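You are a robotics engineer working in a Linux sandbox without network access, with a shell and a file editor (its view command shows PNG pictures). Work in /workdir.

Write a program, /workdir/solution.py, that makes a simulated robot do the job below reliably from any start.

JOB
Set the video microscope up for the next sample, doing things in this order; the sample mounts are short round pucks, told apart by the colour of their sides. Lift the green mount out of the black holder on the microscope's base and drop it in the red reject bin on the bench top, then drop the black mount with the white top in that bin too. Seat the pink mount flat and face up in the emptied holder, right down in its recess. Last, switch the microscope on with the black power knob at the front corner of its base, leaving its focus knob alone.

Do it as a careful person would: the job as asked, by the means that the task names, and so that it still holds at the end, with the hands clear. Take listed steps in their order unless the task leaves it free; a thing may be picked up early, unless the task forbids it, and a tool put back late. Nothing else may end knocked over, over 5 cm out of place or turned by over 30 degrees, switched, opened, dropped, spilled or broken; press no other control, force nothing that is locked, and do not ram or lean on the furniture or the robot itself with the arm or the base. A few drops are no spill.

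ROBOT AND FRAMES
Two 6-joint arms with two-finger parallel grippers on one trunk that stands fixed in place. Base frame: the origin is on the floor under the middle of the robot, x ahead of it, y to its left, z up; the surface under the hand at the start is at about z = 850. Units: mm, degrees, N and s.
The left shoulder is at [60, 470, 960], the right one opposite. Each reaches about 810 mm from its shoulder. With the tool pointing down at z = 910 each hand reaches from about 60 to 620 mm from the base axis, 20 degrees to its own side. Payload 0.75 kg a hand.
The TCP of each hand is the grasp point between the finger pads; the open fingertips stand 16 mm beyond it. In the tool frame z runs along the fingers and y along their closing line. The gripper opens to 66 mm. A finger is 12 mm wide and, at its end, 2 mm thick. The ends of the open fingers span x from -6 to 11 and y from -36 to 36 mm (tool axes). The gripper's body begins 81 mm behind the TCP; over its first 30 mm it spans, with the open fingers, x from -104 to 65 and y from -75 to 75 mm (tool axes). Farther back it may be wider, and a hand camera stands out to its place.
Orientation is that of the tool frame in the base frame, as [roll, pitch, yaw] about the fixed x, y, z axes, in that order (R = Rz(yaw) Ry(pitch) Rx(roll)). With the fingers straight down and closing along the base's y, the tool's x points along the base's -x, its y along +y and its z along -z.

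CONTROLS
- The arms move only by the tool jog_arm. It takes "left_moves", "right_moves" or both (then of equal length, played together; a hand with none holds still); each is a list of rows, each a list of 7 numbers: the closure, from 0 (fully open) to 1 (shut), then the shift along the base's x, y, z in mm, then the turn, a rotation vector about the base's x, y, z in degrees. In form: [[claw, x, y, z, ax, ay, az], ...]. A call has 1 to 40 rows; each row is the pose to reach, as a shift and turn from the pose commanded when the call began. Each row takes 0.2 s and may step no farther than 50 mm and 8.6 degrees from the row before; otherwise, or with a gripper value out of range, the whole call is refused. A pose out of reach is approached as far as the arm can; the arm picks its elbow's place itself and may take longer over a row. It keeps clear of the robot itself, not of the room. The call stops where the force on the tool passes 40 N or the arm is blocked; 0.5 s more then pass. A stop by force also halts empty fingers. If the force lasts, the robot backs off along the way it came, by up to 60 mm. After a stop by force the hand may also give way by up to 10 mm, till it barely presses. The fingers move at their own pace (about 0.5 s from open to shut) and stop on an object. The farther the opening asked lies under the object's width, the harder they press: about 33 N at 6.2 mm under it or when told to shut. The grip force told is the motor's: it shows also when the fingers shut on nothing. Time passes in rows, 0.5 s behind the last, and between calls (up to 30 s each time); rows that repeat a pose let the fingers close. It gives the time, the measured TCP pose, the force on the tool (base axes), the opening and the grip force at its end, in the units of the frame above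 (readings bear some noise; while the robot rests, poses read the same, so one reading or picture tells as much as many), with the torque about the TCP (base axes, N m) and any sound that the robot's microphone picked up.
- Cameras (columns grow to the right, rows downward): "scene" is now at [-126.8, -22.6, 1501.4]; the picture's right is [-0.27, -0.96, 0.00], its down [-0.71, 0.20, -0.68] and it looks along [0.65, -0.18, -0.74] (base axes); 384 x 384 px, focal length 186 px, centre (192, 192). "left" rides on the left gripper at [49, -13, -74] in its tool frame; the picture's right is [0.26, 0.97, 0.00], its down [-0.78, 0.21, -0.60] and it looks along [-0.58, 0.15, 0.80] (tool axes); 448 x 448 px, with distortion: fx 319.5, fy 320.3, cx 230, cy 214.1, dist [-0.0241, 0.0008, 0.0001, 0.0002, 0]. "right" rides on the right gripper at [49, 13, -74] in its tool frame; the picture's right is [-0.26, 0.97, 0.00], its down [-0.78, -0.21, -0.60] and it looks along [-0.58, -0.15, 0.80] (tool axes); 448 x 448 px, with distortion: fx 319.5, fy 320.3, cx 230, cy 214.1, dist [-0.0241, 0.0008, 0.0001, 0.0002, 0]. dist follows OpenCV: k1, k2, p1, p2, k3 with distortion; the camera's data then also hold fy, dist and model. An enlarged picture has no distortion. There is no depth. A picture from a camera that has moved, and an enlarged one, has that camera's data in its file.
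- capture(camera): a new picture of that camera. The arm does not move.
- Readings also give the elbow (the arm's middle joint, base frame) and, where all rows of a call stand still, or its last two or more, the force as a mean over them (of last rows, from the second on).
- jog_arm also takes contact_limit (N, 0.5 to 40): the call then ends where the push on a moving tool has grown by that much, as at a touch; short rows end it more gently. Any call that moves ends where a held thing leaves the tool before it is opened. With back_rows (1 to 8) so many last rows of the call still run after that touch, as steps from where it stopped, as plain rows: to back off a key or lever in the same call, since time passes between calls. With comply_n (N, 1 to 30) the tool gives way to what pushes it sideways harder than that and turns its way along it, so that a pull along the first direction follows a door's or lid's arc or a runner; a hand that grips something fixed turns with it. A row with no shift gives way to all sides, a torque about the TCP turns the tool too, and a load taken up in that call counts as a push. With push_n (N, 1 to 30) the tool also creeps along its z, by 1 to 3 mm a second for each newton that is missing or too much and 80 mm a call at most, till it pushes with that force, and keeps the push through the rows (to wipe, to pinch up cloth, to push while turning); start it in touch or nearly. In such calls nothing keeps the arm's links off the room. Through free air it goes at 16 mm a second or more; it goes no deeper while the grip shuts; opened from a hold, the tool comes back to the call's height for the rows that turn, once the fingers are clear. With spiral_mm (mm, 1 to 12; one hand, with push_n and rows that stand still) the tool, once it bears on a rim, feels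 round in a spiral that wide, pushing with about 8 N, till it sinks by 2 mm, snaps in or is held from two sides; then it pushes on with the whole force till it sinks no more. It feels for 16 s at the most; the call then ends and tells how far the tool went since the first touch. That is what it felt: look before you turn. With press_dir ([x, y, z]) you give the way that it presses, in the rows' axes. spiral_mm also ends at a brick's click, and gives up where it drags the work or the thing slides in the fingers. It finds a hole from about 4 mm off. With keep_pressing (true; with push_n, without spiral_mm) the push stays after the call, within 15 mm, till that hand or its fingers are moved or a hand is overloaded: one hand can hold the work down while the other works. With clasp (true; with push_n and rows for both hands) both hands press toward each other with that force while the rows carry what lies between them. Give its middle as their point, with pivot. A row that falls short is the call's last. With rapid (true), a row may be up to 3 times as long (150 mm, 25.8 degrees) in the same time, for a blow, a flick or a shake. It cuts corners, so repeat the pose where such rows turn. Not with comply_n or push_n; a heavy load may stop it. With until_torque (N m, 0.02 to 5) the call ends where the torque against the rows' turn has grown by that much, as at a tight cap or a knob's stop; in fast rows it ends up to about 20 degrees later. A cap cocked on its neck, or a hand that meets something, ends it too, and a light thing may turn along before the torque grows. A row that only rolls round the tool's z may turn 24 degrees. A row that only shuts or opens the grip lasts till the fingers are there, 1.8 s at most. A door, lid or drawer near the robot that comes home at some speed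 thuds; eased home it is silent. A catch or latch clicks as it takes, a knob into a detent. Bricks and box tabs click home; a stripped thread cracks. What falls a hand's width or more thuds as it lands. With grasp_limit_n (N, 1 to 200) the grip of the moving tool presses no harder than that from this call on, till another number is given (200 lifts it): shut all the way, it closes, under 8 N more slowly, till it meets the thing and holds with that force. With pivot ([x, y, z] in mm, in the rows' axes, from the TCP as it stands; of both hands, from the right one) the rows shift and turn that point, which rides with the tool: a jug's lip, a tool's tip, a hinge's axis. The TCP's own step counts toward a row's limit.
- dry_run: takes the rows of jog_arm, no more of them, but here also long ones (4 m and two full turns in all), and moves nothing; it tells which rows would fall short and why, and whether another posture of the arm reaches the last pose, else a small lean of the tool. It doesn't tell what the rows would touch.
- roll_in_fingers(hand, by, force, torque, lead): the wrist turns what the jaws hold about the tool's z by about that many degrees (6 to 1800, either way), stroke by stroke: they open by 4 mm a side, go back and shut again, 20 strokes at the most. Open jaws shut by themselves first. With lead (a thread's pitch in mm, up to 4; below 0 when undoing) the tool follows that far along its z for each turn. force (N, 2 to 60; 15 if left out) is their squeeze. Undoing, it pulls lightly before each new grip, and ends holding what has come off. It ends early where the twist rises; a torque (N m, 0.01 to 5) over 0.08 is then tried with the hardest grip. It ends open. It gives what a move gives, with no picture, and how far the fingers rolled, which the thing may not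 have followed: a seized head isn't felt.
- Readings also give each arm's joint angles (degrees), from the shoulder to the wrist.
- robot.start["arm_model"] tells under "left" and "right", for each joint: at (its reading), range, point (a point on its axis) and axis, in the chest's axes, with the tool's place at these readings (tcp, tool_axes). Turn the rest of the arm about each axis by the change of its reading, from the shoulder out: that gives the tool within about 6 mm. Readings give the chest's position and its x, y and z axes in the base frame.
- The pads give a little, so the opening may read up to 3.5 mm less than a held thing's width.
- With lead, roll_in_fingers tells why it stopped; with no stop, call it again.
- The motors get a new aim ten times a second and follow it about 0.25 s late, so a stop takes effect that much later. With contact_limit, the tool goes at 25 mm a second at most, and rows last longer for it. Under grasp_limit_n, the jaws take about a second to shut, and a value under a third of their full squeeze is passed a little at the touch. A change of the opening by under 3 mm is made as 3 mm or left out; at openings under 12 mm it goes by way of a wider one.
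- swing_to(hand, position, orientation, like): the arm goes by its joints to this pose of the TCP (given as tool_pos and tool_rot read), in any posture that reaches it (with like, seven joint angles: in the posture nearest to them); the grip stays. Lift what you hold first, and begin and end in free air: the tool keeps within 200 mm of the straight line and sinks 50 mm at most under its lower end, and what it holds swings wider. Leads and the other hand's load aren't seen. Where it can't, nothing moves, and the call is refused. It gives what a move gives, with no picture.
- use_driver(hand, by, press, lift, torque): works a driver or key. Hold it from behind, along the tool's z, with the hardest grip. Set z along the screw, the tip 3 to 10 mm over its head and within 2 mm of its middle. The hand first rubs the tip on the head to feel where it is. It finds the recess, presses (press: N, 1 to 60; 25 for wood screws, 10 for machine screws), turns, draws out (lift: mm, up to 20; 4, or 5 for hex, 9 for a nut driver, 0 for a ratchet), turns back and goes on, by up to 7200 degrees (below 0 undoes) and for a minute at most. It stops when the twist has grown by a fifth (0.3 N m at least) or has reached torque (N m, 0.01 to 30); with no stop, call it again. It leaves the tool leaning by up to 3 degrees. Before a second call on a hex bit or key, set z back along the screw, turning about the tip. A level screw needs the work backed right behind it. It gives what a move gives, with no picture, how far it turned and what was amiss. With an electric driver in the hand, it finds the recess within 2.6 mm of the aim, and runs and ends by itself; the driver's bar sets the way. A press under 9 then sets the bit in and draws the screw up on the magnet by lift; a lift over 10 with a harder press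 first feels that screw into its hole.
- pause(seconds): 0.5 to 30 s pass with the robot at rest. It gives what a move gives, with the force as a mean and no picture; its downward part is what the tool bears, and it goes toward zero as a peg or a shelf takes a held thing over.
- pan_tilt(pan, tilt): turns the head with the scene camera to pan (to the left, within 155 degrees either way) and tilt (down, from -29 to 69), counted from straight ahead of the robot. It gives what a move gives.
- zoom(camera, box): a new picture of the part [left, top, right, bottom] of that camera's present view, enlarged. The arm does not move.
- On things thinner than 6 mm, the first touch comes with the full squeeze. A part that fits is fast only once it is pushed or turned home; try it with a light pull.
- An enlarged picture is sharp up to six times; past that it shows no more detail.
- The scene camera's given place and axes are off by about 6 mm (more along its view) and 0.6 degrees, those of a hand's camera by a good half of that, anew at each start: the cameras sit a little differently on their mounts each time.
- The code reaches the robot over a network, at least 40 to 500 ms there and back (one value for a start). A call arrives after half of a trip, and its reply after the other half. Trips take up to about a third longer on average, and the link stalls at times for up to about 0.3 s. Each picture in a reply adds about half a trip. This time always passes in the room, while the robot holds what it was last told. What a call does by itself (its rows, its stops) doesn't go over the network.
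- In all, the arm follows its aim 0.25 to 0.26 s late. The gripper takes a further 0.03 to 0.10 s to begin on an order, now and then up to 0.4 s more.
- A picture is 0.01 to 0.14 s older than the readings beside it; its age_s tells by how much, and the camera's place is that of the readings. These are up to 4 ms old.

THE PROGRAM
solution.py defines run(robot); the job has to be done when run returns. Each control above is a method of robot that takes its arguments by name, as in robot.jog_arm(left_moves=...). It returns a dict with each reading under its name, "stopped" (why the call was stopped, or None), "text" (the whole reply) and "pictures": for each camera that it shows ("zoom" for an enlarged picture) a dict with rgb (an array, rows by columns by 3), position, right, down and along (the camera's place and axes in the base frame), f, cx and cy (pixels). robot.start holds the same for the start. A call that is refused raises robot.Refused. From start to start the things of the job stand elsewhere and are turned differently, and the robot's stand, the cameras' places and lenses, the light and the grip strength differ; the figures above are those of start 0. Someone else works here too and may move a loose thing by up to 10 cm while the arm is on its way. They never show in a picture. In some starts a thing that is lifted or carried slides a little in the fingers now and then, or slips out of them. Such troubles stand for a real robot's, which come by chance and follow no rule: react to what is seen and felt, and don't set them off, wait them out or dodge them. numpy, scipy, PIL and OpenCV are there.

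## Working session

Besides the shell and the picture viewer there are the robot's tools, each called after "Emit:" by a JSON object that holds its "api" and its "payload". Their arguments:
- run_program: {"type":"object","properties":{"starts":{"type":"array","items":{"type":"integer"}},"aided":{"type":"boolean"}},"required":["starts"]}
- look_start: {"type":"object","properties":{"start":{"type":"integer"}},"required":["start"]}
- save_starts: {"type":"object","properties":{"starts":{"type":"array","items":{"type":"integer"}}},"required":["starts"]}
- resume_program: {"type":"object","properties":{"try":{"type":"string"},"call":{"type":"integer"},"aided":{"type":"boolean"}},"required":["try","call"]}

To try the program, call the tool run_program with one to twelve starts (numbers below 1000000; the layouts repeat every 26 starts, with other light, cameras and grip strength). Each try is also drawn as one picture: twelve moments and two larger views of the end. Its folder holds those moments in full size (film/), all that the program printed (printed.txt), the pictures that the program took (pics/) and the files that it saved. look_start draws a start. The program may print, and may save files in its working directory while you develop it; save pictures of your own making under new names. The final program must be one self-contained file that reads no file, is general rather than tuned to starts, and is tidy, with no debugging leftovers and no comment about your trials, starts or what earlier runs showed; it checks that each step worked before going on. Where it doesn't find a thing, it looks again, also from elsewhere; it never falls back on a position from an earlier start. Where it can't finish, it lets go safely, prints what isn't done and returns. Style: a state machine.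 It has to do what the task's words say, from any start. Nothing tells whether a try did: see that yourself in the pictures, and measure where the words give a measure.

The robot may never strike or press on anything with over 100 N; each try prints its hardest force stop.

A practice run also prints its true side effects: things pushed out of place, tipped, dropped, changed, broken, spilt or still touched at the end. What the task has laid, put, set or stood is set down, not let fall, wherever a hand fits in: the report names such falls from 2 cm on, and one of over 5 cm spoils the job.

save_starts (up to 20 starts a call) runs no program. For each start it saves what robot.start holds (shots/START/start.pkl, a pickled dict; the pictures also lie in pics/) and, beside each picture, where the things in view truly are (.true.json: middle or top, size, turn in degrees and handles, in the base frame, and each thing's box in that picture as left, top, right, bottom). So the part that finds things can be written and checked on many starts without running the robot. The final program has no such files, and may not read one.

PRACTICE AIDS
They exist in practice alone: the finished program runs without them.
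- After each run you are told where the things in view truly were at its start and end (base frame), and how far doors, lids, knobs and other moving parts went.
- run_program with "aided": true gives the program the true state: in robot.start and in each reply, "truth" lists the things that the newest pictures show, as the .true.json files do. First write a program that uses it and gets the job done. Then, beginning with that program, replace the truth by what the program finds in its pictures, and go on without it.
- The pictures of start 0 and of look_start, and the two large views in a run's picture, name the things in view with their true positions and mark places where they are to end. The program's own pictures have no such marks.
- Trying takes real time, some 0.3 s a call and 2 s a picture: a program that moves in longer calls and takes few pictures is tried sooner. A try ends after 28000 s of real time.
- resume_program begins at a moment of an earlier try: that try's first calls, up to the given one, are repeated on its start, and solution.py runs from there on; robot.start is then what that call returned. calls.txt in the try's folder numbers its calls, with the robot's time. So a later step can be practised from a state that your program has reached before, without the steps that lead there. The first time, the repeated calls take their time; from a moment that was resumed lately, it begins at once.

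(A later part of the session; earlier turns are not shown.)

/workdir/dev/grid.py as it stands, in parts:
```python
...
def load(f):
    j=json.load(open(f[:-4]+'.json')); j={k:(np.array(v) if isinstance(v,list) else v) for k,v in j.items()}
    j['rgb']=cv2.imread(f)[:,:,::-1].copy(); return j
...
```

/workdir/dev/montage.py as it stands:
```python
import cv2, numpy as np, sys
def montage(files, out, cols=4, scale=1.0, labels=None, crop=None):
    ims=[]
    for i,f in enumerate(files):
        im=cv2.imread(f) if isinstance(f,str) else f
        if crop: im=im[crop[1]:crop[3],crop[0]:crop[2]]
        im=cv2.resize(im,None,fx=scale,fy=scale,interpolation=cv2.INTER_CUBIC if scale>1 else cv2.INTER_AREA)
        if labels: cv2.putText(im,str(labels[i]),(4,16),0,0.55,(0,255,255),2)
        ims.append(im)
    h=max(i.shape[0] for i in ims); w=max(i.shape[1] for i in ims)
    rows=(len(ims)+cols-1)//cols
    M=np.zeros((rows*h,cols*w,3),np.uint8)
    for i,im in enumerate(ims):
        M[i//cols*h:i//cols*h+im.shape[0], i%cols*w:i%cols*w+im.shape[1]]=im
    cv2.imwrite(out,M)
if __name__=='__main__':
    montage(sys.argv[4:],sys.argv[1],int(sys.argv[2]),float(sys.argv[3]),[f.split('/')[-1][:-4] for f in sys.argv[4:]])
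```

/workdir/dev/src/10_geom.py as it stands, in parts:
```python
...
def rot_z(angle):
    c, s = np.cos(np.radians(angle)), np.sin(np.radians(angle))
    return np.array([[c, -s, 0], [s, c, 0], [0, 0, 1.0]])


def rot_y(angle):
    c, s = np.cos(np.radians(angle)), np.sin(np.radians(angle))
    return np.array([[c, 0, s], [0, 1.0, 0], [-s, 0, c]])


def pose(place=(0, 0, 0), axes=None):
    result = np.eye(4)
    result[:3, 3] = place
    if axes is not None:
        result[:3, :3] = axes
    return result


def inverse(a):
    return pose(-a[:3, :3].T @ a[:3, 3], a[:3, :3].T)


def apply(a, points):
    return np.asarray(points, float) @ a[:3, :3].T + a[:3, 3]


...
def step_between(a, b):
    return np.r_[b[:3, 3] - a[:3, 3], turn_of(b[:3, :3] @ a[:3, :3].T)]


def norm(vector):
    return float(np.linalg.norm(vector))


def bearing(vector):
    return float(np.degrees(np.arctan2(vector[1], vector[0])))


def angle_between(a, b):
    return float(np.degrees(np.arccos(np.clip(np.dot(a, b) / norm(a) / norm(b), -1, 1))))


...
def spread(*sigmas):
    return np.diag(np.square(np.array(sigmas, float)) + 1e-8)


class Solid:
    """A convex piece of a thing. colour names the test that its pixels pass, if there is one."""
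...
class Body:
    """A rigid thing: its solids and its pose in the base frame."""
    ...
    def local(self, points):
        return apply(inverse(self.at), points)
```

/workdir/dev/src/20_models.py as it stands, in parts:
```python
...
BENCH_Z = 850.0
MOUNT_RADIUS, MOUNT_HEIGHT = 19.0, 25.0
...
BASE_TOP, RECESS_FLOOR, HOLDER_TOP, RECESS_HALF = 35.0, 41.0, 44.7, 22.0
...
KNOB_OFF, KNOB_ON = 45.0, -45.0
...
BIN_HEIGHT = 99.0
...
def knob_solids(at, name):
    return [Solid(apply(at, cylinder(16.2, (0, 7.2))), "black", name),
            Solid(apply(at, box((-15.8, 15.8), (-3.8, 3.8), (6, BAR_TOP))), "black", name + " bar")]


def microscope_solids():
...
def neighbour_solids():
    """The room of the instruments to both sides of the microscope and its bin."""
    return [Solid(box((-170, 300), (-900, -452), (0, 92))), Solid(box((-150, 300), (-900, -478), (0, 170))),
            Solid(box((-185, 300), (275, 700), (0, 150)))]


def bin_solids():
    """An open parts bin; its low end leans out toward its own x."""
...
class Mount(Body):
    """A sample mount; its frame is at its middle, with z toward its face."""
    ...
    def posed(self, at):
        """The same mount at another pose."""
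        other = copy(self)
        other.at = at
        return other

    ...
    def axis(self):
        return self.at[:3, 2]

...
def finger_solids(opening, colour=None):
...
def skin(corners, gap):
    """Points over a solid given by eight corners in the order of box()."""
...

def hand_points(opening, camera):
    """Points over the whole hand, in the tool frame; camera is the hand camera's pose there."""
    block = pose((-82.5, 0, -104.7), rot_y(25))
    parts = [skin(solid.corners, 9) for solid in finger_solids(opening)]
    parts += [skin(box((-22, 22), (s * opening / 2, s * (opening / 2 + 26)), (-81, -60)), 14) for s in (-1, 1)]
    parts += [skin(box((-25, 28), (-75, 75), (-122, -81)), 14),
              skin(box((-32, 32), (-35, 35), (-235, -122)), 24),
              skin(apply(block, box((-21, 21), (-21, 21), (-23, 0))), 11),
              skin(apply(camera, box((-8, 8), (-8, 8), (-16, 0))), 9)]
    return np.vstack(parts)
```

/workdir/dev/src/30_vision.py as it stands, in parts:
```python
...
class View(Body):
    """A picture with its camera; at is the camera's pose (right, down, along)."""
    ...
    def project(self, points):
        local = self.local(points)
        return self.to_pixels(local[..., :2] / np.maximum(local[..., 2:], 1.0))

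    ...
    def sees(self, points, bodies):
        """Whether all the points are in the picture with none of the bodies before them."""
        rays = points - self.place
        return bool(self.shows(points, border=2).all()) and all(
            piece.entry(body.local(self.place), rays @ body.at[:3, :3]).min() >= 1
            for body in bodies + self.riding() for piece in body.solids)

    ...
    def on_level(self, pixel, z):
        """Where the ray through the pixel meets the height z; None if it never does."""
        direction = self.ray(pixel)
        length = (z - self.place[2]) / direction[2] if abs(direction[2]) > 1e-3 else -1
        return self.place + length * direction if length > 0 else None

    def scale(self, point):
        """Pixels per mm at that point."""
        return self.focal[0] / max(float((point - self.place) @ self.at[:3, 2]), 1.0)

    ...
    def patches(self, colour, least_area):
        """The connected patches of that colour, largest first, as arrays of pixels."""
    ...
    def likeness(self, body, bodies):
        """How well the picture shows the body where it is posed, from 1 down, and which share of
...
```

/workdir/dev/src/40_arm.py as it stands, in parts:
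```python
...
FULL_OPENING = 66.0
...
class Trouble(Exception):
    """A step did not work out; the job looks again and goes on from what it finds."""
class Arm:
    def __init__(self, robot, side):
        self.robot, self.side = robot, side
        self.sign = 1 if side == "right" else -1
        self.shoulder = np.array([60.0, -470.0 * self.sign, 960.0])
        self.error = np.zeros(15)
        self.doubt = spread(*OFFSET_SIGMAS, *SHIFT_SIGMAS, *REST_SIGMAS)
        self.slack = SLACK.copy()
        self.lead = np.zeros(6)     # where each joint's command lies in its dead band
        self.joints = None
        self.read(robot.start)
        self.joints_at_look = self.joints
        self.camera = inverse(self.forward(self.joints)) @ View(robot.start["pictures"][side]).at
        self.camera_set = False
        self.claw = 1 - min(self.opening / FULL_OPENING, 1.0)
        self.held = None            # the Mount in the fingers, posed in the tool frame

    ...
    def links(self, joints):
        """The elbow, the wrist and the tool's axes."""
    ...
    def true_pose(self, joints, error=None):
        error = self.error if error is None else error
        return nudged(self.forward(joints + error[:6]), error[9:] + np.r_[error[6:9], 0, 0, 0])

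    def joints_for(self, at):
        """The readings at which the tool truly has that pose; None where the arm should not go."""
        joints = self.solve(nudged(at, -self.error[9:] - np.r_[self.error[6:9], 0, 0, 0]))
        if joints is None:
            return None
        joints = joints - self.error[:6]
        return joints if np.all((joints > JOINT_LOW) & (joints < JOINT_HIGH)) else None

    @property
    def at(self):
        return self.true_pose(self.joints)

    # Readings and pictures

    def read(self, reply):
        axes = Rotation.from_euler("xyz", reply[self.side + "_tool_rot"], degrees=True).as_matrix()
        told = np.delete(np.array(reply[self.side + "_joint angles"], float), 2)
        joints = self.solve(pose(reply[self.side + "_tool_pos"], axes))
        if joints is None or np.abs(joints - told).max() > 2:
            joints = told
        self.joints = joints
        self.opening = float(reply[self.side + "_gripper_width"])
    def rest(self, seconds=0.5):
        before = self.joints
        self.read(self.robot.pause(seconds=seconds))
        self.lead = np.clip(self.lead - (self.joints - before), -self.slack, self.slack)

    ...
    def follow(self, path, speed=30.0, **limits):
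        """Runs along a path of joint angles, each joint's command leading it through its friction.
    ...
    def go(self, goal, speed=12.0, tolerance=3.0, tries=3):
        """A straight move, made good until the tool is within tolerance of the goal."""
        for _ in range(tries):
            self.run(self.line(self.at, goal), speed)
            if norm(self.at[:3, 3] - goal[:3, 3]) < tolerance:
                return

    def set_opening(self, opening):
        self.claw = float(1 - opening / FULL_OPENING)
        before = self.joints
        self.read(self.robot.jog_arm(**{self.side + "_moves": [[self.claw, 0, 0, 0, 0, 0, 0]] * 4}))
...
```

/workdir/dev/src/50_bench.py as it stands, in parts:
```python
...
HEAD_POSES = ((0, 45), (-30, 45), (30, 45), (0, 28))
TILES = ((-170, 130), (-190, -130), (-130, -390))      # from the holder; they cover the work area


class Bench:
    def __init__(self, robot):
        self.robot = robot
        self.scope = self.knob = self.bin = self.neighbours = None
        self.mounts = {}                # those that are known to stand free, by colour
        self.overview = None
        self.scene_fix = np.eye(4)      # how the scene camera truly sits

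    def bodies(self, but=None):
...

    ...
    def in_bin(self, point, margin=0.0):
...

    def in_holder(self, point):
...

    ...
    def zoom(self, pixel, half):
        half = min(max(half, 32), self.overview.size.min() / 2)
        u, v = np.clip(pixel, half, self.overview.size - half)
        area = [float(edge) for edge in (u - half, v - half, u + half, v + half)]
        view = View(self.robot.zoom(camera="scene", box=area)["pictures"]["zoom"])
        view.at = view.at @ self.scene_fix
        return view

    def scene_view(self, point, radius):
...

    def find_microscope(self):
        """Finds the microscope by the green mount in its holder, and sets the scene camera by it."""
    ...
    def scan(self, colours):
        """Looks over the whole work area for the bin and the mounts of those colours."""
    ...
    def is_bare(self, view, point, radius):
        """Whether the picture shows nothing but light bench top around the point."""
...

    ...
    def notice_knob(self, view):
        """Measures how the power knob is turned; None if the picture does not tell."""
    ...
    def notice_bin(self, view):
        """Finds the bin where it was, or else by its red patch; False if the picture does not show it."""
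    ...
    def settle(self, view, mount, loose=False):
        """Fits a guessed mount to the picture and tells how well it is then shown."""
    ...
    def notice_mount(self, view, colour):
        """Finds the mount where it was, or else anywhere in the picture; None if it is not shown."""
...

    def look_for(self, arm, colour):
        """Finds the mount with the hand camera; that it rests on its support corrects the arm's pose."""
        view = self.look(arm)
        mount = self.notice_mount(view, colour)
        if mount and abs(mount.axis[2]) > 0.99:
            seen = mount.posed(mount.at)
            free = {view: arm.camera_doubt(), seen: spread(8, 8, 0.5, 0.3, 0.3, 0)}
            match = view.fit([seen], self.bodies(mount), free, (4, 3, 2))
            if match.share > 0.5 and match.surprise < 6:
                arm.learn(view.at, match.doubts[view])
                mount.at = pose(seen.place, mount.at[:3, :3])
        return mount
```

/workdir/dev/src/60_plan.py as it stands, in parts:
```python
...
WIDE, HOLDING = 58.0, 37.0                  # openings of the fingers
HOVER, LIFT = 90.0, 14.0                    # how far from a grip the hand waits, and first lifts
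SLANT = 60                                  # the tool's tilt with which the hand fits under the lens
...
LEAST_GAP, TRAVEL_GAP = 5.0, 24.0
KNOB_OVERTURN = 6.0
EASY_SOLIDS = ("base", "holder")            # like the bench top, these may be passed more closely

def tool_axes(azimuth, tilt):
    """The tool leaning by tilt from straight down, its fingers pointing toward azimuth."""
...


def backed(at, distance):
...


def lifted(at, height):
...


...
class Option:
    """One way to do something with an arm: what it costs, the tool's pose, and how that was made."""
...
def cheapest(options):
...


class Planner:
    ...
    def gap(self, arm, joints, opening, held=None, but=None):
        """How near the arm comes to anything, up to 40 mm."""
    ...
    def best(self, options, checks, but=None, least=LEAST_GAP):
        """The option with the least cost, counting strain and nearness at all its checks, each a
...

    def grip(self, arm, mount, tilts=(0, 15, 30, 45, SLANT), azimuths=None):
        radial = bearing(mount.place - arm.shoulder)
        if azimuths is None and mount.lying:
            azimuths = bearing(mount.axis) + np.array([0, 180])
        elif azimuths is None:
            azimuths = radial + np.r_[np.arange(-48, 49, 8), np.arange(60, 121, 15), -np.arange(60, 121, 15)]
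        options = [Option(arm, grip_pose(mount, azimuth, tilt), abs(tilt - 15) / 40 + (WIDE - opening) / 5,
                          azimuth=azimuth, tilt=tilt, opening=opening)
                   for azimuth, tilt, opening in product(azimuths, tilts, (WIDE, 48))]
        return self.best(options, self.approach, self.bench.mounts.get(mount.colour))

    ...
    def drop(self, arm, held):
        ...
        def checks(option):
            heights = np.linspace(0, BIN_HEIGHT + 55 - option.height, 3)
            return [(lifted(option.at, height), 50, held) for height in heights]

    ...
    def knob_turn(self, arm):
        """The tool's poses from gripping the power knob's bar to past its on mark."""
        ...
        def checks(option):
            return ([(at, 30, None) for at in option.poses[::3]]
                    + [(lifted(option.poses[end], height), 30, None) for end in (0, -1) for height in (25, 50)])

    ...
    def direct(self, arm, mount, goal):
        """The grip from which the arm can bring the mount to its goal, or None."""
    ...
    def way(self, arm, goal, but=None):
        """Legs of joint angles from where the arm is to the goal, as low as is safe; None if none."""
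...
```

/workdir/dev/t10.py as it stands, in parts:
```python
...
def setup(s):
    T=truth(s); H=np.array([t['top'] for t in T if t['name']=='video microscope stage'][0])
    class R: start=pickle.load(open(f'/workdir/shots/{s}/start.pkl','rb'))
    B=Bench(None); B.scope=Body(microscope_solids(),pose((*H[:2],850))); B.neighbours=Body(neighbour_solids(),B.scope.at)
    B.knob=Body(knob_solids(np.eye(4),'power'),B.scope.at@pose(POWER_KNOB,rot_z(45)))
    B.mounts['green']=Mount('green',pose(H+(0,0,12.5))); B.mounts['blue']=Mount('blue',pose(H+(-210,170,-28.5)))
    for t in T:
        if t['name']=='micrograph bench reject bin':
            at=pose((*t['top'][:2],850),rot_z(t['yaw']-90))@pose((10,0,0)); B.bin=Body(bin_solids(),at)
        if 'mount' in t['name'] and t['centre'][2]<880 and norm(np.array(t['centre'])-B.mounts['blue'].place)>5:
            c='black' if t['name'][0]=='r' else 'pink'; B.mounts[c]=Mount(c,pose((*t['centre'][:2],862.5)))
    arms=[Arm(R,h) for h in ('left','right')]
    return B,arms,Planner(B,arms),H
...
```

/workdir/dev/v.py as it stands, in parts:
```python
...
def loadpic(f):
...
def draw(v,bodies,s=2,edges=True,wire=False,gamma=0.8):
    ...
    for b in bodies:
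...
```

```bash
cd /workdir/dev; cat > src/00_head.py <<'E'
"""Sets the video microscope up for the next sample.

A state machine works through the four steps of the job: the green mount and then the black one
go in the reject bin, the pink one is seated in the holder, and the power knob is turned on.
The scene camera finds the things. Each hand camera, by fitting the microscope's known shape to
its pictures, tells where its hand truly is, and checks every grip, drop and seating.
"""

E
cat > src/70_job.py <<'E'
# ------------------------------------------------------------------------------------------
# The job
# ------------------------------------------------------------------------------------------

STEPS = (("green", "bin", "the green mount is not in the reject bin"),
         ("black", "bin", "the black mount is not in the reject bin"),
         ("pink", "holder", "the pink mount is not seated in the holder"),
         (None, "knob", "the microscope is not switched on"))
MOST_TROUBLES, MOST_PLANS = 8, 16       # for one step
DIRECT_COST = 17.0                      # above this, setting a mount down on the way is weighed too


class State(Enum):
    SURVEY = auto()
    CALIBRATE = auto()
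    LOOK = auto()
    PLAN = auto()
    PICK = auto()
    CARRY = auto()
    DROP = auto()
    CHECK_BIN = auto()
    SET_DOWN = auto()
    SEAT = auto()
    SWITCH_ON = auto()
    RECOVER = auto()
    FINISH = auto()
    GIVE_UP = auto()
    END = auto()


class Job:
    def __init__(self, robot):
        self.robot = robot
        self.arms = [Arm(robot, side) for side in ("left", "right")]
        self.bench = Bench(robot, self.arms)
        self.planner = Planner(self.bench, self.arms)
        self.step = self.troubles = self.plans = 0
        self.route = None

    @property
    def colour(self):
        return STEPS[self.step][0]

    @property
    def goal(self):
        return STEPS[self.step][1]

    def run(self):
        state = State.SURVEY
        while state is not State.END:
            try:
                state = getattr(self, state.name.lower())()
            except (Trouble, self.robot.Refused) as trouble:
                print(f"{state.name}: {trouble}")
                self.troubles += 1
                state = State.RECOVER if self.troubles < MOST_TROUBLES else State.GIVE_UP

    def step_done(self):
        self.step += 1
        self.troubles = self.plans = 0
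        return State.LOOK if self.step < len(STEPS) else State.FINISH

    # Moves that several states share

    def travel(self, arm, goal, but=None):
        legs = self.planner.way(arm, goal, but)
        if legs is None:
            raise Trouble(f"no clear way for the {arm.side} arm")
        for leg in legs:
            arm.run(leg, 22.0 if arm.held else 36.0)

    def park(self, but=None):
        for arm in self.arms:
            place = pose((290, -560 * arm.sign, 1180), tool_axes(-20 * arm.sign, 0))
            if arm is not but and norm(arm.at[:3, 3] - place[:3, 3]) > 50:
                self.travel(arm, place)

    def view_from_above(self, point, arms=None, tilt=0, distance=190):
        """Brings the hand that is best placed for it over the point, and returns its picture."""
        option = cheapest(self.planner.viewpoint(arm, point, tilt, distance) for arm in arms or self.arms)
        if option is None:
            return None
        self.park(but=option.arm)
        self.travel(option.arm, option.at)
        return self.bench.look(option.arm)

    def free_spots(self, mount):
        """Bare places on the bench before the microscope, the most handy first."""
        bench = self.bench
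        view = bench.scene_view(bench.spot(-220, -60), 300)
        spots = [bench.spot(x, y) for y in (-100, -40, -160, 20, -220, 80, -280) for x in (-250, -200)]
        return [spot for spot in spots if bench.is_bare(view, spot, 42) and not bench.in_bin(spot, 55)
                and all(norm((other.place - spot)[:2]) > 70 for other in bench.mounts.values())]

    def lower(self, arm, replan, tolerance):
        """Brings the held mount down to rest, looking on the way, and lets go of it.
        replan gives the put for the mount as it now lies in the fingers, at the given azimuths."""
        put = replan(None)
        if put is None:
            return None
        self.travel(arm, backed(lifted(put.at, LIFT), HOVER))
        for distance, height in ((35, LIFT), (0, LIFT - 2), (0, 7), (0, 7), (0, 7), (0, 7)):
            self.bench.look(arm)
            put = replan(put.azimuth + np.array([0, -5, 5]))
            if put is None:
                return None
            miss = put.at[:3, 3] - arm.at[:3, 3]
            if height == 7 and norm(miss[:2]) < tolerance and miss[2] > -10:
                break
            arm.go(backed(lifted(put.at, height), distance), 8.0, tolerance if distance == 0 else 3.0)
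        arm.go(lifted(put.at, -1.5), 3.0, tries=1)
        self.bench.look(arm)
        self.let_go(arm, put.opening)
        return put

    def let_go(self, arm, opening):
        if arm.held:
            self.bench.mounts[arm.held.colour] = arm.held.posed(arm.at @ arm.held.at)
        arm.held = None
        arm.set_opening(opening)

    # States

    def survey(self):
        self.park()
        if not self.bench.find_microscope():
            raise Trouble("the microscope with the green mount is not to be seen")
        self.bench.scan(("black", "pink", "blue"))
        return State.CALIBRATE

    def calibrate(self):
        """Each hand looks at the microscope from a few poses, to learn how its readings are off."""
        for arm in self.arms:
            if not arm.calibrated:
                arm.set_opening(FULL_OPENING)
                views = [self.view_from_above(self.bench.spot(*point), [arm], tilt, distance) for point, tilt, distance
                         in (((-190, -20, 0), 10, 250), ((-90, -20, 35), 32, 190), ((0, 0, 50), 54, 210))]
                arm.calibrated = sum(view.anchored for view in views if view) >= 2
                if not arm.calibrated:
                    raise Trouble(f"the {arm.side} hand's camera does not make out the microscope")
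        return State.LOOK

    def look(self):
        """Finds where the things of the present step are now, from ever more places if need be."""
        bench, colour = self.bench, self.colour
        self.park()
        if colour is None:
            return State.SWITCH_ON
        if bench.bin:
            bench.notice_bin(bench.scene_view(bench.bin.place + 40 * UP, 230))
        last = bench.mounts.get(colour)
        if not (last and bench.notice_mount(bench.scene_view(last.place, 150), colour)):
            bench.scan([colour])
        for x, y in SEARCH_SPOTS:
            if colour in bench.mounts and bench.bin:
                break
            if view := self.view_from_above(bench.spot(x, y), distance=250):
                bench.notice_bin(view)
                bench.notice_mount(view, colour)
        if not bench.bin:
            raise Trouble("the red bin is not to be seen")
        return State.PLAN if colour in bench.mounts else State.CHECK_BIN if self.goal == "bin" else State.RECOVER

    def plan(self):
        mount = self.bench.mounts[self.colour]
        if self.goal == "bin" and self.bench.in_bin(mount.place):
            return State.CHECK_BIN
        self.plans += 1
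        if self.plans > MOST_PLANS:
            return State.GIVE_UP
        self.route = cheapest(self.planner.direct(arm, mount, self.goal) for arm in self.arms)
        if self.route is None or self.route.cost > DIRECT_COST:
            relay = self.planner.relay(mount, self.goal, self.free_spots(mount))
            self.route = cheapest([self.route, relay])
        if self.route is None:
            raise Trouble(f"no arm finds room to take the {self.colour} mount")
        return State.PICK

    def pick(self):
        arm, grip, colour = self.route.arm, self.route, self.colour
        self.park(but=arm)
        arm.set_opening(grip.opening)
        self.travel(arm, backed(grip.at, HOVER))
        distance = HOVER
        for _ in range(8):
            mount = self.bench.look_for(arm, colour, around=distance == HOVER)
            if mount is None:
                self.bench.mounts.pop(colour)
                raise Trouble(f"the {colour} mount is no longer there")
            azimuths = None if mount.lying else grip.azimuth + np.array([0, -6, 6])
            fresh = self.planner.grip(arm, mount, (grip.tilt,), azimuths, (grip.opening,))
            if fresh is None or norm(step_between(fresh.at, grip.at)) > 25:
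                arm.go(backed(arm.at, HOVER - distance), 20.0, tries=1)
                return State.PLAN
            grip = fresh
            miss = apply(inverse(backed(grip.at, distance)), arm.at[:3, 3])
            if distance == 0 and norm(miss) < 3:
                break
            if norm(miss[:2]) < 3 + distance / 10:
                distance = 30.0 if distance == HOVER else 0.0
            arm.go(backed(grip.at, distance), 12.0, 2.0)
        else:
            raise Trouble(f"the hand does not come to rest round the {colour} mount")
        arm.set_opening(0)
        if abs(arm.opening - HOLDING) > 4.5:
            raise Trouble(f"the fingers did not close on the {colour} mount")
        arm.held = mount.posed(inverse(arm.at) @ mount.at)
        arm.held.at[1, 3] = 0.0
        del self.bench.mounts[colour]
        raised = lifted(arm.at, LIFT)
        arm.go(raised, 6.0)
        arm.go(backed(raised, HOVER if grip.tilt > 40 else 20), 14.0, tries=1)
        return State.CARRY

    def carry(self):
        """Makes sure of the mount in the fingers, and sends it on."""
        arm = self.route.arm
        if self.bench.look(arm).held_score < 0.4:
            print(f"the hand camera does not show the {self.colour} mount well; the fingers feel it")
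        return {"bin": State.DROP, "holder": State.SEAT, "bench": State.SET_DOWN}[self.route.goal]

    def drop(self):
        arm, bench = self.route.arm, self.bench
        for _ in range(4):
            drop, planned_for = self.planner.drop(arm, arm.held), bench.bin.at
            if drop is None:
                return State.SET_DOWN
            above = lifted(drop.at, OVER_BIN - drop.height)
            self.travel(arm, above)
            if not (bench.notice_bin(bench.look(arm)) or bench.notice_bin(bench.scene_view(bench.bin.place, 260))):
                print("the bin is hidden by the arm")
            if norm(step_between(planned_for, bench.bin.at)) < 8:
                break
        else:
            raise Trouble("the bin is not found at one place")
        arm.go(drop.at, 14.0)
        arm.held = None
        arm.set_opening(50)
        arm.go(above, 20.0, tries=1)
        return State.CHECK_BIN

    def check_bin(self):
        bench, colour = self.bench, self.colour
        for x, distance in ((0, 200), (-50, 230), (50, 230)):
            view = self.view_from_above(apply(bench.bin.at, (x, 0, 0)), distance=distance)
            if view and bench.shows_in_bin(view, colour):
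                bench.mounts.pop(colour, None)
                return self.step_done()
        raise Trouble(f"the {colour} mount is not to be seen in the bin")

    def set_down(self):
        arm = self.route.arm
        planned = self.route.goal == "bench"
        face_up = self.route.face_up if planned else None if arm.held.lying else bool((arm.at @ arm.held.at)[2, 2] > 0)
        for spot in [self.route.spot] * planned + self.free_spots(arm.held):
            if self.lower(arm, lambda azimuths: self.planner.put(arm, arm.held, spot, face_up, azimuths), 3.0):
                arm.go(backed(arm.at, HOVER), 14.0, tries=1)
                if self.bench.look_for(arm, self.colour) is None:
                    raise Trouble(f"the {self.colour} mount is not where it was set down")
                return State.PLAN
        raise Trouble(f"no place to set the {self.colour} mount down")

    def seat(self):
        arm, bench = self.route.arm, self.bench
        if not self.lower(arm, lambda azimuths: self.planner.seat(arm, arm.held, azimuths), 1.0):
            arm.go(backed(arm.at, 50), 14.0, tries=1)
            return State.SET_DOWN
        arm.go(backed(arm.at, 35), 8.0, tries=1)
        seated = bench.is_seated(bench.look(arm), self.colour)
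        arm.go(backed(arm.at, HOVER - 35), 14.0, tries=1)
        if not (seated or bench.is_seated(bench.look(arm), self.colour)):
            raise Trouble(f"the {self.colour} mount does not sit flat in the recess")
        return self.step_done()

    def switch_on(self):
        bench = self.bench
        turning = cheapest(self.planner.knob_turn(arm) for arm in self.arms)
        if turning is None:
            raise Trouble("no arm finds room to turn the power knob")
        arm = turning.arm
        arm.set_opening(KNOB_OPENING)
        self.travel(arm, lifted(turning.at, 50))
        for height in (22, 0):
            bench.look(arm)
            arm.go(lifted(turning.at, height), 8.0, 1.5)
        bench.look(arm)
        arm.go(turning.at, 4.0, 1.5)
        arm.set_opening(0)
        if not 3 < arm.opening < 13:
            raise Trouble("the fingers did not close on the power knob's bar")
        path = [arm.joints_for(at) for at in turning.poses]
        arm.follow([joints for joints in path if joints is not None], 14.0)
        arm.set_opening(KNOB_OPENING)
        arm.go(lifted(arm.at, 50), 10.0, tries=1)
        self.park()
        angle = bench.notice_knob(bench.scene_view(bench.knob.place, 60))
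        if angle is None or abs(angle - KNOB_ON) > 10:
            raise Trouble("the power knob does not point at its on mark")
        return self.step_done()

    def recover(self):
        for arm in self.arms:
            arm.rest()
            if arm.held and arm.opening > MOUNT_HEIGHT - 6:
                arm.go(lifted(backed(arm.at, 20), 5), 10.0, tries=1)
                return State.CARRY if self.troubles % 3 else State.SET_DOWN
            self.withdraw(arm)
        if self.bench.scope is None:
            return State.SURVEY
        return State.LOOK if all(arm.calibrated for arm in self.arms) else State.CALIBRATE

    def withdraw(self, arm):
        """Opens the fingers and draws them back from whatever they are near."""
        arm.held = None
        arm.set_opening(max(arm.opening, 48))
        if self.planner.gap(arm, arm.joints, arm.opening) < TRAVEL_GAP:
            arm.go(backed(arm.at, 60), 12.0, tries=1)

    def finish(self):
        self.park()
        print("The job is done.")
        return State.END

    def give_up(self):
        for action in (self.set_down, *(lambda arm=arm: self.withdraw(arm) for arm in self.arms), self.park):
            try:
                if action != self.set_down or any(arm.held for arm in self.arms):
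                    action()
            except (Trouble, self.robot.Refused) as trouble:
                print(f"GIVE_UP: {trouble}")
        print("Not done: " + "; ".join(step[2] for step in STEPS[self.step:]) + ".")
        return State.END


def run(robot):
    Job(robot).run()
E
python3 - <<'E'
p='src/60_plan.py'; s=open(p).read()
s=s.replace('''KNOB_OVERTURN = 6.0
''','''OVER_BIN = BIN_HEIGHT + 55                  # how high the middle of a mount is carried over the bin
KNOB_OPENING, KNOB_OVERTURN = 30.0, 6.0
''').replace('BIN_HEIGHT + 55 - option.height','OVER_BIN - option.height').replace('(at, 30, None)','(at, KNOB_OPENING, None)').replace('height), 30, None)','height), KNOB_OPENING, None)')
s=s.replace('''    def grip(self, arm, mount, tilts=(0, 15, 30, 45, SLANT), azimuths=None):''','''    def viewpoint(self, arm, point, tilt, distance):
        """A pose well clear of everything, with the fingers toward the point or short of it."""
        radial = bearing(point - arm.shoulder)
        options = [Option(arm, backed(pose(point - short * rot_z(radial + aside)[:, 0], tool_axes(radial + aside, tilt)),
                                      distance), short / 40 + (aside / 40) ** 2)
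                   for aside, short in product(range(-36, 37, 12), range(0, 400, 40))]
        return self.best(options, lambda option: [(option.at, arm.opening, arm.held)], least=38)

    def grip(self, arm, mount, tilts, azimuths=None, openings=(WIDE, 48)):''').replace('product(azimuths, tilts, (WIDE, 48))','product(azimuths, tilts, openings)')
open(p,'w').write(s)

p='src/50_bench.py'; s=open(p).read()
s=s.replace('''    def __init__(self, robot):
        self.robot = robot
''','''    def __init__(self, robot, arms):
        self.robot, self.arms = robot, arms
''')
s=s.replace('''        view.at = view.at @ self.scene_fix
        return view''','''        view.at = view.at @ self.scene_fix
        view.riders = [Body(arm.solids(), inverse(view.at)) for arm in self.arms]
        return view''')
s=s.replace('''they cover the work area
''','''they cover the work area
SEARCH_SPOTS = ((-260, -80), (-240, -330), (-100, -340), (-260, 130), (-130, -100), (-130, 120))
''')
s=s.replace('''    def look_for(self, arm, colour):
        """Finds the mount with the hand camera; that it rests on its support corrects the arm's pose."""
        view = self.look(arm)
''','''    def shows_in_bin(self, view, colour):
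        """Whether the picture shows that colour, as much as of a mount, down in the bin."""
        self.notice_bin(view)
        for patch in view.patches(colour, 12):
            place = view.on_level(patch.mean(axis=0), BENCH_Z + 20)
            if place is not None and self.in_bin(place) and view.sees(place[None], [self.bin]):
                if 0.06 < len(patch) / (view.scale(place) ** 2 * 4 * MOUNT_RADIUS ** 2) < 1.6:
                    return True
        return False

    def is_seated(self, view, colour):
        mount = self.notice_mount(view, colour)
        if not (mount and view.anchored and self.in_holder(mount.place)):
            return False
        score = self.settle(view, mount, loose=True)
        sunk = self.scope.local(mount.place) - (0, 0, RECESS_FLOOR + MOUNT_HEIGHT / 2)
        return score > 0.6 and abs(sunk[2]) < 1.5 and np.abs(sunk[:2]).max() < 6 and angle_between(mount.axis, UP) < 4

    def look_for(self, arm, colour, around=False):
        """Finds the mount with the hand camera; that it rests on its support corrects the arm's pose.
        With around, the other things in the picture are found anew, too."""
        view = self.look(arm)
        if around:
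            self.notice_bin(view)
            for other in [c for c, mount in self.mounts.items() if c != colour and view.sees(mount.place[None], [])]:
                self.notice_mount(view, other)
''')
open(p,'w').write(s)

p='src/40_arm.py'; s=open(p).read()
s=s.replace('''    # Readings and pictures
''','''    def solids(self):
        """Rough shapes of the arm as it stands, in the base frame."""
        elbow, wrist, _ = self.links(self.joints + self.error[:6])
        block = np.array(box(*[(-34, 34)] * 3), float)
        parts = [np.vstack([a + block, b + block]) for a, b in ((self.shoulder, elbow), (elbow, wrist))]
        parts += [apply(self.at, corners) for corners in hand_parts(self.opening, self.camera)]
        return [Solid(corners) for corners in parts]

    # Readings and pictures
''')
s=s.replace('''        self.camera_set = False
''','''        self.camera_set = self.calibrated = False
''')
open(p,'w').write(s)

p='src/20_models.py'; s=open(p).read()
a=s.index('def hand_points(')
s=s[:a]+'''def hand_parts(opening, camera):
    """The corners of the hand's parts in the tool frame; camera is the hand camera's pose there."""
    block = pose((-82.5, 0, -104.7), rot_y(25))
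    return [*(solid.corners for solid in finger_solids(opening)),
            *(box((-22, 22), (s * opening / 2, s * (opening / 2 + 26)), (-81, -60)) for s in (-1, 1)),
            box((-25, 28), (-75, 75), (-122, -81)),
            box((-32, 32), (-35, 35), (-235, -122)),
            apply(block, box((-21, 21), (-21, 21), (-23, 0))),
            apply(camera, box((-8, 8), (-8, 8), (-16, 0)))]


def hand_points(opening, camera):
    """Points all over the hand, closer together toward the fingertips."""
    return np.vstack([skin(corners, 9 if k < 4 or k > 7 else 14 if k < 7 else 24)
                      for k, corners in enumerate(hand_parts(opening, camera))])

'''
open(p,'w').write(s)
E
cat > build.sh <<'E'
#!/bin/bash
cd /workdir/dev
python3 - "$@" <<'P'
import glob,sys
parts=[open(f).read().strip('\n') for f in sorted(glob.glob('src/[0-9]*.py'))]
text=parts[0]+'\n\n'+'\n\n\n'.join(parts[1:])+'\n'
for a in sys.argv[1:]: text+='\n\n'+open(a+'.py').read()
open('/workdir/solution.py','w').write(text)
compile(text,'solution.py','exec')
P
E
chmod +x build.sh
cat > dbg.py <<'E'
# ---- development wrapper (not part of the final program) ----
import pickle, time, traceback
np.set_printoptions(precision=1, suppress=True, linewidth=220)
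LOG=open('log.txt','w'); NOW={'t':0,'n':0,'pic':None,'truth':None,'t0':time.time()}; REC=[]
def log(*a): print('%5.0f'%NOW['t'],*a,file=LOG,flush=True)
_print=print
class Spy:
    def __init__(s,r): s._r=r; s.start=r.start; s.Refused=r.Refused
    def __getattr__(s,n):
        f=getattr(s._r,n)
        def g(**k):
            NOW['n']+=1
            r=f(**k); NOW['t']=r.get('t',NOW['t']); NOW['r']=r if 't' in r else NOW.get('r')
            if r.get('truth'): NOW['truth']=r['truth']
            if r.get('stopped'): log('  STOP',n,r['stopped'])
            snd=[l for l in r.get('text','').split('\n') if 'sound' in l.lower() or 'heard' in l.lower()]
            if snd: log('  SOUND',snd)
            return r
        return g
def wrap(cls,name,after,before=None):
    f=getattr(cls,name)
    def g(self,*a,**k):
        pre=before(self,*a,**k) if before else None
        r=f(self,*a,**k); after(self,r,pre,*a,**k); return r
    setattr(cls,name,g)
def ax(at): return 'az%.0f t%.0f'%(bearing(np.cross(at[:3,1],UP)),angle_between(at[:3,2],-UP))
def md(m): return 'None' if m is None else '%s %s z%.3f'%(m.colour,m.place,m.axis[2])
for st in State:
    if st is not State.END:
        wrap(Job,st.name.lower(),lambda s,r,p:None,lambda s,st=st:(log('==',st.name,'call',NOW['n'],'step',s.step,'real %.0f'%(time.time()-NOW['t0'])),SNAP(s,st)))
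def SNAP(job,st):
    if st in (State.PICK,): log('   route',job.route.arm.side,job.route.goal,'c%.1f'%job.route.cost,ax(job.route.at),job.route.opening,job.route.at[:3,3])
    keep=lambda o:{k:v for k,v in o.__dict__.items() if k not in ('robot','arms','bench','planner','overview','route','hand_shapes')}
    try:
        route=job.route and {k:(v.side if k=='arm' else v) for k,v in job.route.__dict__.items()}
        flat=lambda b:b and (getattr(b,'colour',None),b.at)
        B=job.bench
        SNAPS.append(dict(state=st.name,call=NOW['n'],job=keep(job),route=route,arms=[{**keep(a),'held':flat(a.held)} for a in job.arms],
            bench=dict(scope=flat(B.scope),knob=flat(B.knob),bin=flat(B.bin),mounts={c:flat(m) for c,m in B.mounts.items()},fix=B.scene_fix)))
        pickle.dump(SNAPS,open('snaps.pkl','wb'))
    except Exception as e: log('snap',e)
SNAPS=[]
def after_follow(s,r,pre,path,*a,**k):
    e=step_between(s.true_pose(path[-1]),s.at); R=NOW['r']
    log('  mv',s.side[0],'%.0fmm'%norm(pre[:3,3]-s.at[:3,3]),'->',s.at[:3,3],ax(s.at),'err',e[:3],'dq',np.round(s.joints-path[-1],2).tolist(),'F',np.round(R[s.side+'_contact_force']).astype(int).tolist(),'w%.1f'%s.opening)
wrap(Arm,'follow',after_follow,lambda s,*a,**k:s.at)
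wrap(Arm,'set_opening',lambda s,r,p,o:log('  open',s.side[0],o,'->',s.opening))
def after_look(s,v,pre,arm):
    log('  look#%d'%NOW['n'],arm.side[0],'anch',v.anchored,'corr',step_between(pre,arm.at),('held %.2f %s tilt %.1f'%(v.held_score,arm.held.place,angle_between((arm.at@arm.held.at)[:3,2],UP))+' at %s'%s.scope.local((arm.at@arm.held.at)[:3,3])) if arm.held else '')
    REC.append(dict(n=NOW['n'],at=v.at,camera=arm.camera,opening=arm.opening,held=arm.held and (arm.held.colour,arm.held.at),scope=s.scope.at,knob=s.knob.at,bin=s.bin and s.bin.at,mounts={c:m.at for c,m in s.mounts.items()},truth=NOW['truth'],joints=arm.joints,side=arm.side))
    pickle.dump(REC,open('looks.pkl','wb'))
wrap(Bench,'look',after_look,lambda s,arm:arm.at)
wrap(Bench,'notice_mount',lambda s,r,p,v,c:log('   mount#%d'%NOW['n'],c,md(r)))
wrap(Bench,'notice_bin',lambda s,r,p,v:r and log('   bin#%d'%NOW['n'],s.bin.place,'%.0f'%s.bin.yaw))
wrap(Bench,'notice_knob',lambda s,r,p,v:log('   knob#%d'%NOW['n'],r))
wrap(Bench,'scan',lambda s,r,p,c:log('   scan scope',s.scope.place,[md(m) for m in s.mounts.values()]))
wrap(Bench,'shows_in_bin',lambda s,r,p,v,c:log('   inbin#%d'%NOW['n'],c,r))
wrap(Bench,'is_seated',lambda s,r,p,v,c:log('   seated#%d'%NOW['n'],r,c in s.mounts and (s.scope.local(s.mounts[c].place),'%.1f'%angle_between(s.mounts[c].axis,UP))))
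def print(*a,**k):
    _print(*a,**k)
    if 'file' not in k: log('PRINT',*a)
def run(robot):
    job=Job(Spy(robot))
    try: job.run()
    except Exception:
        log(traceback.format_exc()); _print(traceback.format_exc()[-900:])
    log('end calls',NOW['n'],'real %.0f'%(time.time()-NOW['t0']),[a.slack.round(2).tolist() for a in job.arms])
E
./build.sh dbg; sed -i 's/B=Bench(None)/B=Bench(None,[])/' t10.py; python3 t10.py 0 5; python3 - <<'E'
import pickle,numpy as np
P=np.array([[*(s:=pickle.load(open(f'/workdir/shots/{i}/start.pkl','rb')))['left_tool_pos'],*s['right_tool_pos']] for i in range(26)]); print(P.min(0),P.max(0))
E
```

```text
0 [590. -20.] | green r c9.1 az8 t60 o58 0.5s | black r c5.2 az59 t15 o58 1.0s | pink r c10.8 az-47 t60 o58 0.2s | knob l c10.5 gap10 tilt18 0.5s
5 [690. 180.] | green None relay l c21.3 az7 t60 o58 [-250.  -40.] 4.7s | black r c7.4 az20 t45 o58 0.5s | pink l c10.7 az-8 t60 o58 0.1s | knob l c5.3 gap12 tilt26 0.4s
[ 227.5   83.4 1129.3  256.5 -470.3 1135. ] [ 397.3  679.8 1165.1  300.8  -54.3 1167.1]
```

Emit:
{"api": "run_program", "payload": {"starts": [0], "aided": true}}

```text
start 0: the program ran to its end; ended at 91 s after 57 calls; force stops 0; side effects: none; picture: runs/008_start0/film.png
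truly, at the start (base frame, mm): rough mount middle [590.0, -20.0, 904.0], turned 0.0 degrees; micrograph bench reject bin top [409.0, -351.0, 853.0], turned 175.0 degrees; rough mount middle [310.0, -61.0, 863.0], turned 145.0 degrees; polished mount middle [361.0, -188.0, 863.0], turned -54.0 degrees; video microscope stage top [590.0, -20.0, 891.0], turned -90.0 degrees; video microscope power switch middle [490.0, 50.0, 896.0], turned to 0.0 degrees (shut 0.0, open 90.0); polisher speed dial middle [455.0, 305.0, 951.0], turned to 0.0 degrees (shut 0.0, open 120.0); reject bin middle [410.0, -341.0, 900.0], turned 175.0 degrees; video microscope capture button middle [490.0, -190.0, 892.0], slid to -0.0 (shut 0.0, open 5.0); polisher wheel middle [620.0, 430.0, 949.0], turned to 0.0 degrees (shut 0.0, open 360.0); video microscope focus dial middle [590.0, -140.0, 896.0], turned to 0.0 degrees (shut 0.0, open 120.0); housing dryer heat dial middle [470.0, -515.0, 951.0], turned to 0.0 degrees (shut 0.0, open 120.0); polished mount middle [380.0, 150.0, 863.0], turned 0.0 degrees
truly, at the end (base frame, mm): rough mount middle [590.0, -20.0, 904.0], turned 0.0 degrees; micrograph bench reject bin top [409.0, -351.0, 853.0], turned 175.0 degrees; rough mount middle [310.0, -61.0, 863.0], turned 145.0 degrees; polished mount middle [361.0, -188.0, 863.0], turned -54.0 degrees; video microscope stage top [590.0, -20.0, 891.0], turned -90.0 degrees; video microscope power switch middle [490.0, 50.0, 896.0], turned to 0.0 degrees (shut 0.0, open 90.0); housing dryer heat dial middle [470.0, -515.0, 951.0], turned to 0.0 degrees (shut 0.0, open 120.0); housing dryer lid middle [590.0, -650.0, 991.0], turned to -0.0 degrees (shut 0.0, open 85.0); reject bin middle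 [410.0, -341.0, 900.0], turned 175.0 degrees; polisher speed dial middle [455.0, 305.0, 951.0], turned to 0.0 degrees (shut 0.0, open 120.0); polisher wheel middle [620.0, 430.0, 949.0], turned to 0.0 degrees (shut 0.0, open 360.0)
truly, parts that move: video microscope power switch turns from 0 (shut) to 90 (open) degrees: 0 at the start, 0 to 0 on the way, 0 at the end; polisher speed dial turns from 0 (shut) to 120 (open) degrees: 0 at the start, 0 to 0 on the way, 0 at the end; video microscope capture button slides from 0 (shut) to 5 (open) mm: -0 at the start, -0 to -0 on the way, -0 at the end; polisher wheel turns from 0 (shut) to 360 (open) degrees: 0 at the start, 0 to 0 on the way, 0 at the end; video microscope focus dial turns from 0 (shut) to 120 (open) degrees: 0 at the start, 0 to 0 on the way, 0 at the end; housing dryer heat dial turns from 0 (shut) to 120 (open) degrees: 0 at the start, 0 to 0 on the way, 0 at the end; housing dryer lid turns from 0 (shut) to 85 (open) degrees: -0 at the start, -0 to -0 on the way, -0 at the end; micrograph bench left drawer slides from 0 (shut) to 340 (open) mm: 0 at the start, 0 to 0 on the way, 0 at the end
PICK: the green mount is no longer there
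RECOVER: -0.0015151515151514694 is not a number from 0 to 1
RECOVER: -0.0015151515151514694 is not a number from 0 to 1
RECOVER: -0.0015151515151514694 is not a number from 0 to 1
RECOVER: -0.0015151515151514694 is not a number from 0 to 1
RECOVER: -0.0015151515151514694 is not a number from 0 to 1
RECOVER: -0.0015151515151514694 is not a number from 0 to 1
RECOVER: -0.0015151515151514694 is not a number from 0 to 1
GIVE_UP: -0.0015151515151514694 is not a number from 0 to 1
Not done: the green mount is not in the reject bin; the black mount is not in the reject bin; the pink mount is not seated in the holder; the microscope is not switched on.
```

```bash
cd /workdir; cat runs/008_start0/log.txt | head -70; ls runs/008_start0/pics | grep png | tr '\n' ' '
```

```text
    0 == SURVEY call 0 step 0 real 0
    2   mv l 91mm -> [ 292.6  559.8 1177.5] az20 t0 err [ 2.6 -0.2 -2.5] dq [0.35, 0.49, 0.08, -0.12, -0.17, 0.1] F [-7, -5, -10] w66.1
    6   mv r 354mm -> [ 291.3 -558.5 1178.3] az-20 t0 err [ 1.3  1.5 -1.7] dq [0.76, -0.01, 0.36, -0.43, -0.36, 0.59] F [-8, 4, -12] w66.1
    9    knob#7 45.17646708598224
    9    mount#7 green None
    9    bin#10 [ 405.2 -339.9  850. ] 88
    9    scan scope [587.3 -21.8 850. ] ['black [308.7 -61.9 862.5] z1.000', 'pink [ 358.7 -188.8  862.5] z1.000', 'blue [378.5 147.9 862.5] z1.000']
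    9 == CALIBRATE call 10 step 0 real 24
   20   open l 66.0 -> 66.1
   24   mv l 474mm -> [ 307.9   94.2 1095.5] az-56 t10 err [ 0.6 -1.1 -0.7] dq [0.11, 0.34, -0.35, -0.22, 0.11, 0.68] F [-10, 15, -11] w66.1
   25   look#14 l anch True corr [-2.3 -5.2  1.2 -0.1 -1.7 -2.4] 
   28   mv l 147mm -> [ 433.    35.8 1046.1] az-49 t32 err [1.2 0.7 0. ] dq [-0.22, 0.0, 0.02, 0.28, -0.08, -0.06] F [-3, 2, 3] w66.1
   30   look#17 l anch True corr [-0.1  1.4 -1.8  0.1 -0.3 -0.1] 
   33   mv l 24mm -> [ 424.8   34.1 1021.8] az-19 t53 err [-1.9  0.5 -1.7] dq [0.07, -0.12, 0.21, 0.68, 0.12, -0.42] F [1, 0, 5] w66.1
   35   look#20 l anch True corr [ 0.5 -0.8 -0.3 -0.  -0.2 -0.2] 
   36   open r 66.0 -> 66.1
   42   mv l 568mm -> [ 290.3  560.2 1183.1] az20 t0 err [0.3 0.2 3.1] dq [0.03, -0.01, -0.63, -0.08, 0.15, -0.18] F [-8, -5, -14] w66.1
   46   mv r 463mm -> [ 347.  -107.8 1094.3] az51 t10 err [ 1.3 -1.2 -1.9] dq [0.08, 0.3, -0.12, -0.68, 0.33, 0.48] F [-10, -15, -10] w66.1
   47   look#25 r anch True corr [ -1.6 -12.8  -1.6   0.6   3.8  -0.3] 
   50   mv r 92mm -> [ 422.8 -114.4 1043.6] az44 t32 err [-2.5 -2.5 -2.5] dq [-0.02, -0.47, 1.02, 0.1, -0.25, 0.39] F [12, 13, 5] w66.1
   52   look#28 r anch True corr [ 0.1  3.2 -0.6  0.3  0.4 -0. ] 
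   56   mv r 111mm -> [ 513.4 -173.7 1028.3] az65 t54 err [-0.4  1.3  4.9] dq [0.11, -0.24, -0.55, -0.51, 0.43, 0.23] F [-15, -4, -3] w66.1
   57   look#31 r anch True corr [-0.6  4.  -0.1 -0.1 -0.   0.8] 
   57 == LOOK call 31 step 0 real 104
   62   mv r 476mm -> [ 290.1 -559.9 1183.8] az-20 t1 err [0.1 0.1 3.8] dq [0.09, -0.16, -0.66, -0.09, 0.07, 0.17] F [-8, 3, -12] w66.1
   62    bin#33 [ 404.1 -337.8  850. ] 85
   62    bin#36 [ 404.  -337.6  850. ] 85
   62    scan scope [587.3 -21.8 850. ] ['black [308.7 -61.9 862.5] z1.000', 'pink [ 358.7 -188.8  862.5] z1.000', 'blue [378.5 147.9 862.5] z1.000', 'green [586.8 -21.8 903.5] z1.000']
   62 == PLAN call 36 step 0 real 120
   62 == PICK call 36 step 0 real 121
   62    route right bin c8.6 az8 t65 58.0 [582.4 -22.5 915.2]
   67   open r 58.0 -> 58.0
   73   mv r 614mm -> [502.1 -33.8 950.7] az8 t64 err [ 0.4  0.6 -2.5] dq [-0.13, 0.2, -0.24, 0.77, -0.39, -0.27] F [-7, -15, 3] w58.0
   74   look#40 r anch True corr [ 2.2 -1.3  1.3 -0.1 -0.1 -1. ] 
   74    mount#40 green None
   74 PRINT PICK: the green mount is no longer there
   74 == RECOVER call 40 step 0 real 141
   76 PRINT RECOVER: -0.0015151515151514694 is not a number from 0 to 1
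   76 == RECOVER call 42 step 0 real 144
   77 PRINT RECOVER: -0.0015151515151514694 is not a number from 0 to 1
   77 == RECOVER call 44 step 0 real 146
   79 PRINT RECOVER: -0.0015151515151514694 is not a number from 0 to 1
   79 == RECOVER call 46 step 0 real 149
   80 PRINT RECOVER: -0.0015151515151514694 is not a number from 0 to 1
   80 == RECOVER call 48 step 0 real 151
   81 PRINT RECOVER: -0.0015151515151514694 is not a number from 0 to 1
   81 == RECOVER call 50 step 0 real 153
   83 PRINT RECOVER: -0.0015151515151514694 is not a number from 0 to 1
   83 == RECOVER call 52 step 0 real 155
   84 PRINT RECOVER: -0.0015151515151514694 is not a number from 0 to 1
   84 == GIVE_UP call 54 step 0 real 157
   84 PRINT GIVE_UP: -0.0015151515151514694 is not a number from 0 to 1
   86   open r 58.0 -> 58.0
   91   mv r 613mm -> [ 289.3 -559.1 1183.6] az-19 t1 err [-0.7  0.9  3.6] dq [-0.17, -0.31, -0.49, 0.4, 0.12, -0.51] F [-6, 4, -9] w58.0
   91 PRINT Not done: the green mount is not in the reject bin; the black mount is not in the reject bin; the pink mount is not seated in the holder; the microscope is not switched on.
   91 end calls 57 real 169 [[0.18, 1.04, 0.26, 0.19, 0.28, 0.37], [0.17, 1.07, 0.56, 0.2, 0.37, 0.22]]
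000_left.png 000_right.png 000_scene.png 006_scene.png 007_zoom.png 008_zoom.png 009_zoom.png 010_zoom.png 011_zoom.png 017_left.png 020_left.png 024_left.png 031_right.png 034_right.png 038_right.png 041_zoom.png 042_zoom.png 043_zoom.png 044_zoom.png 049_right.png 
```

```bash
cd /workdir/dev; cat >> v.py <<'E'
def bench_of(rec):
    B=Bench(None,[]); B.scope=Body(microscope_solids(),rec['scope']); B.neighbours=Body(neighbour_solids(),B.scope.at)
    B.knob=Body(knob_solids(np.eye(4),'power'),rec['knob']); B.bin=None if rec['bin'] is None else Body(bin_solids(),rec['bin'])
    B.mounts={c:Mount(c,a) for c,a in rec['mounts'].items()}; return B
def looks(run):
    d=glob.glob(f'/workdir/runs/{run}*')[0]
    files=[f for f in sorted(glob.glob(d+'/pics/*.png')) if f[-8:] in ('left.png','ight.png') and '/000_' not in f]
    out={}
    for f,rec in zip(files,pickle.load(open(d+'/looks.pkl','rb'))):
        out[rec['n']]=(f,rec)
    return out
def view_of(f,rec):
    v=View(loadpic(f)); v.at=rec['at']; v.riders=[Body(finger_solids(rec['opening']),inverse(rec['camera']))]
    held=None
    if rec['held']:
        held=Mount(rec['held'][0],rec['at']@inverse(rec['camera'])@rec['held'][1])
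    return v,bench_of(rec),held
def show(run,ns,cols=4,s=1.0):
    L=looks(run); ims=[]
    for n in ns:
        v,B,held=view_of(*L[n]); ims.append(draw(v,B.bodies()+[held]*bool(held),s))
    montage(ims,'/workdir/dev/m.png',cols,labels=ns)
E
cat > t11.py <<'E'
exec(open('/workdir/dev/v.py').read())
L=looks('008_start0'); v,B,_=view_of(*L[40])
m=B.mounts['green']; im0=draw(v,B.bodies(),2)
o=B.bodies(m); print(v.likeness(m,o)); ma=v.fit([m],o,{m:spread(8,8,.5,0,0,0)},(16,8,2)); print(ma.tally,m.place-B.scope.place,v.likeness(m,o))
w=View(loadpic('/workdir/runs/008_start0/pics/008_zoom.png')); w.at=w.at@pickle.load(open('/workdir/runs/008_start0/snaps.pkl','rb'))[-1]['bench']['fix']
m=B.mounts['green']; ma=w.fit([m],o,{m:spread(8,8,.5,0,0,0)},(4,2,2)); print(ma.tally,m.place-B.scope.place,w.likeness(m,o))
u=w.project(m.place).astype(int)*8
montage([im0,draw(w,B.bodies(),8)[u[1]-300:u[1]+300,u[0]-300:u[0]+300]],'m.png',2)
E
python3 t11.py
```

```text
(np.float64(0.8883495145631068), np.float64(0.9316546762589928))
{'green': array([ 8, 22]), 'face': array([37, 60])} [-2.6 -0.  53.3] (np.float64(0.9180887372013652), np.float64(0.9029940119760479))
{'green': array([10, 24]), 'face': array([19, 33])} [-0.3  0.  53.3] (np.float64(0.8118609406952966), np.float64(0.9968253968253968))
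```

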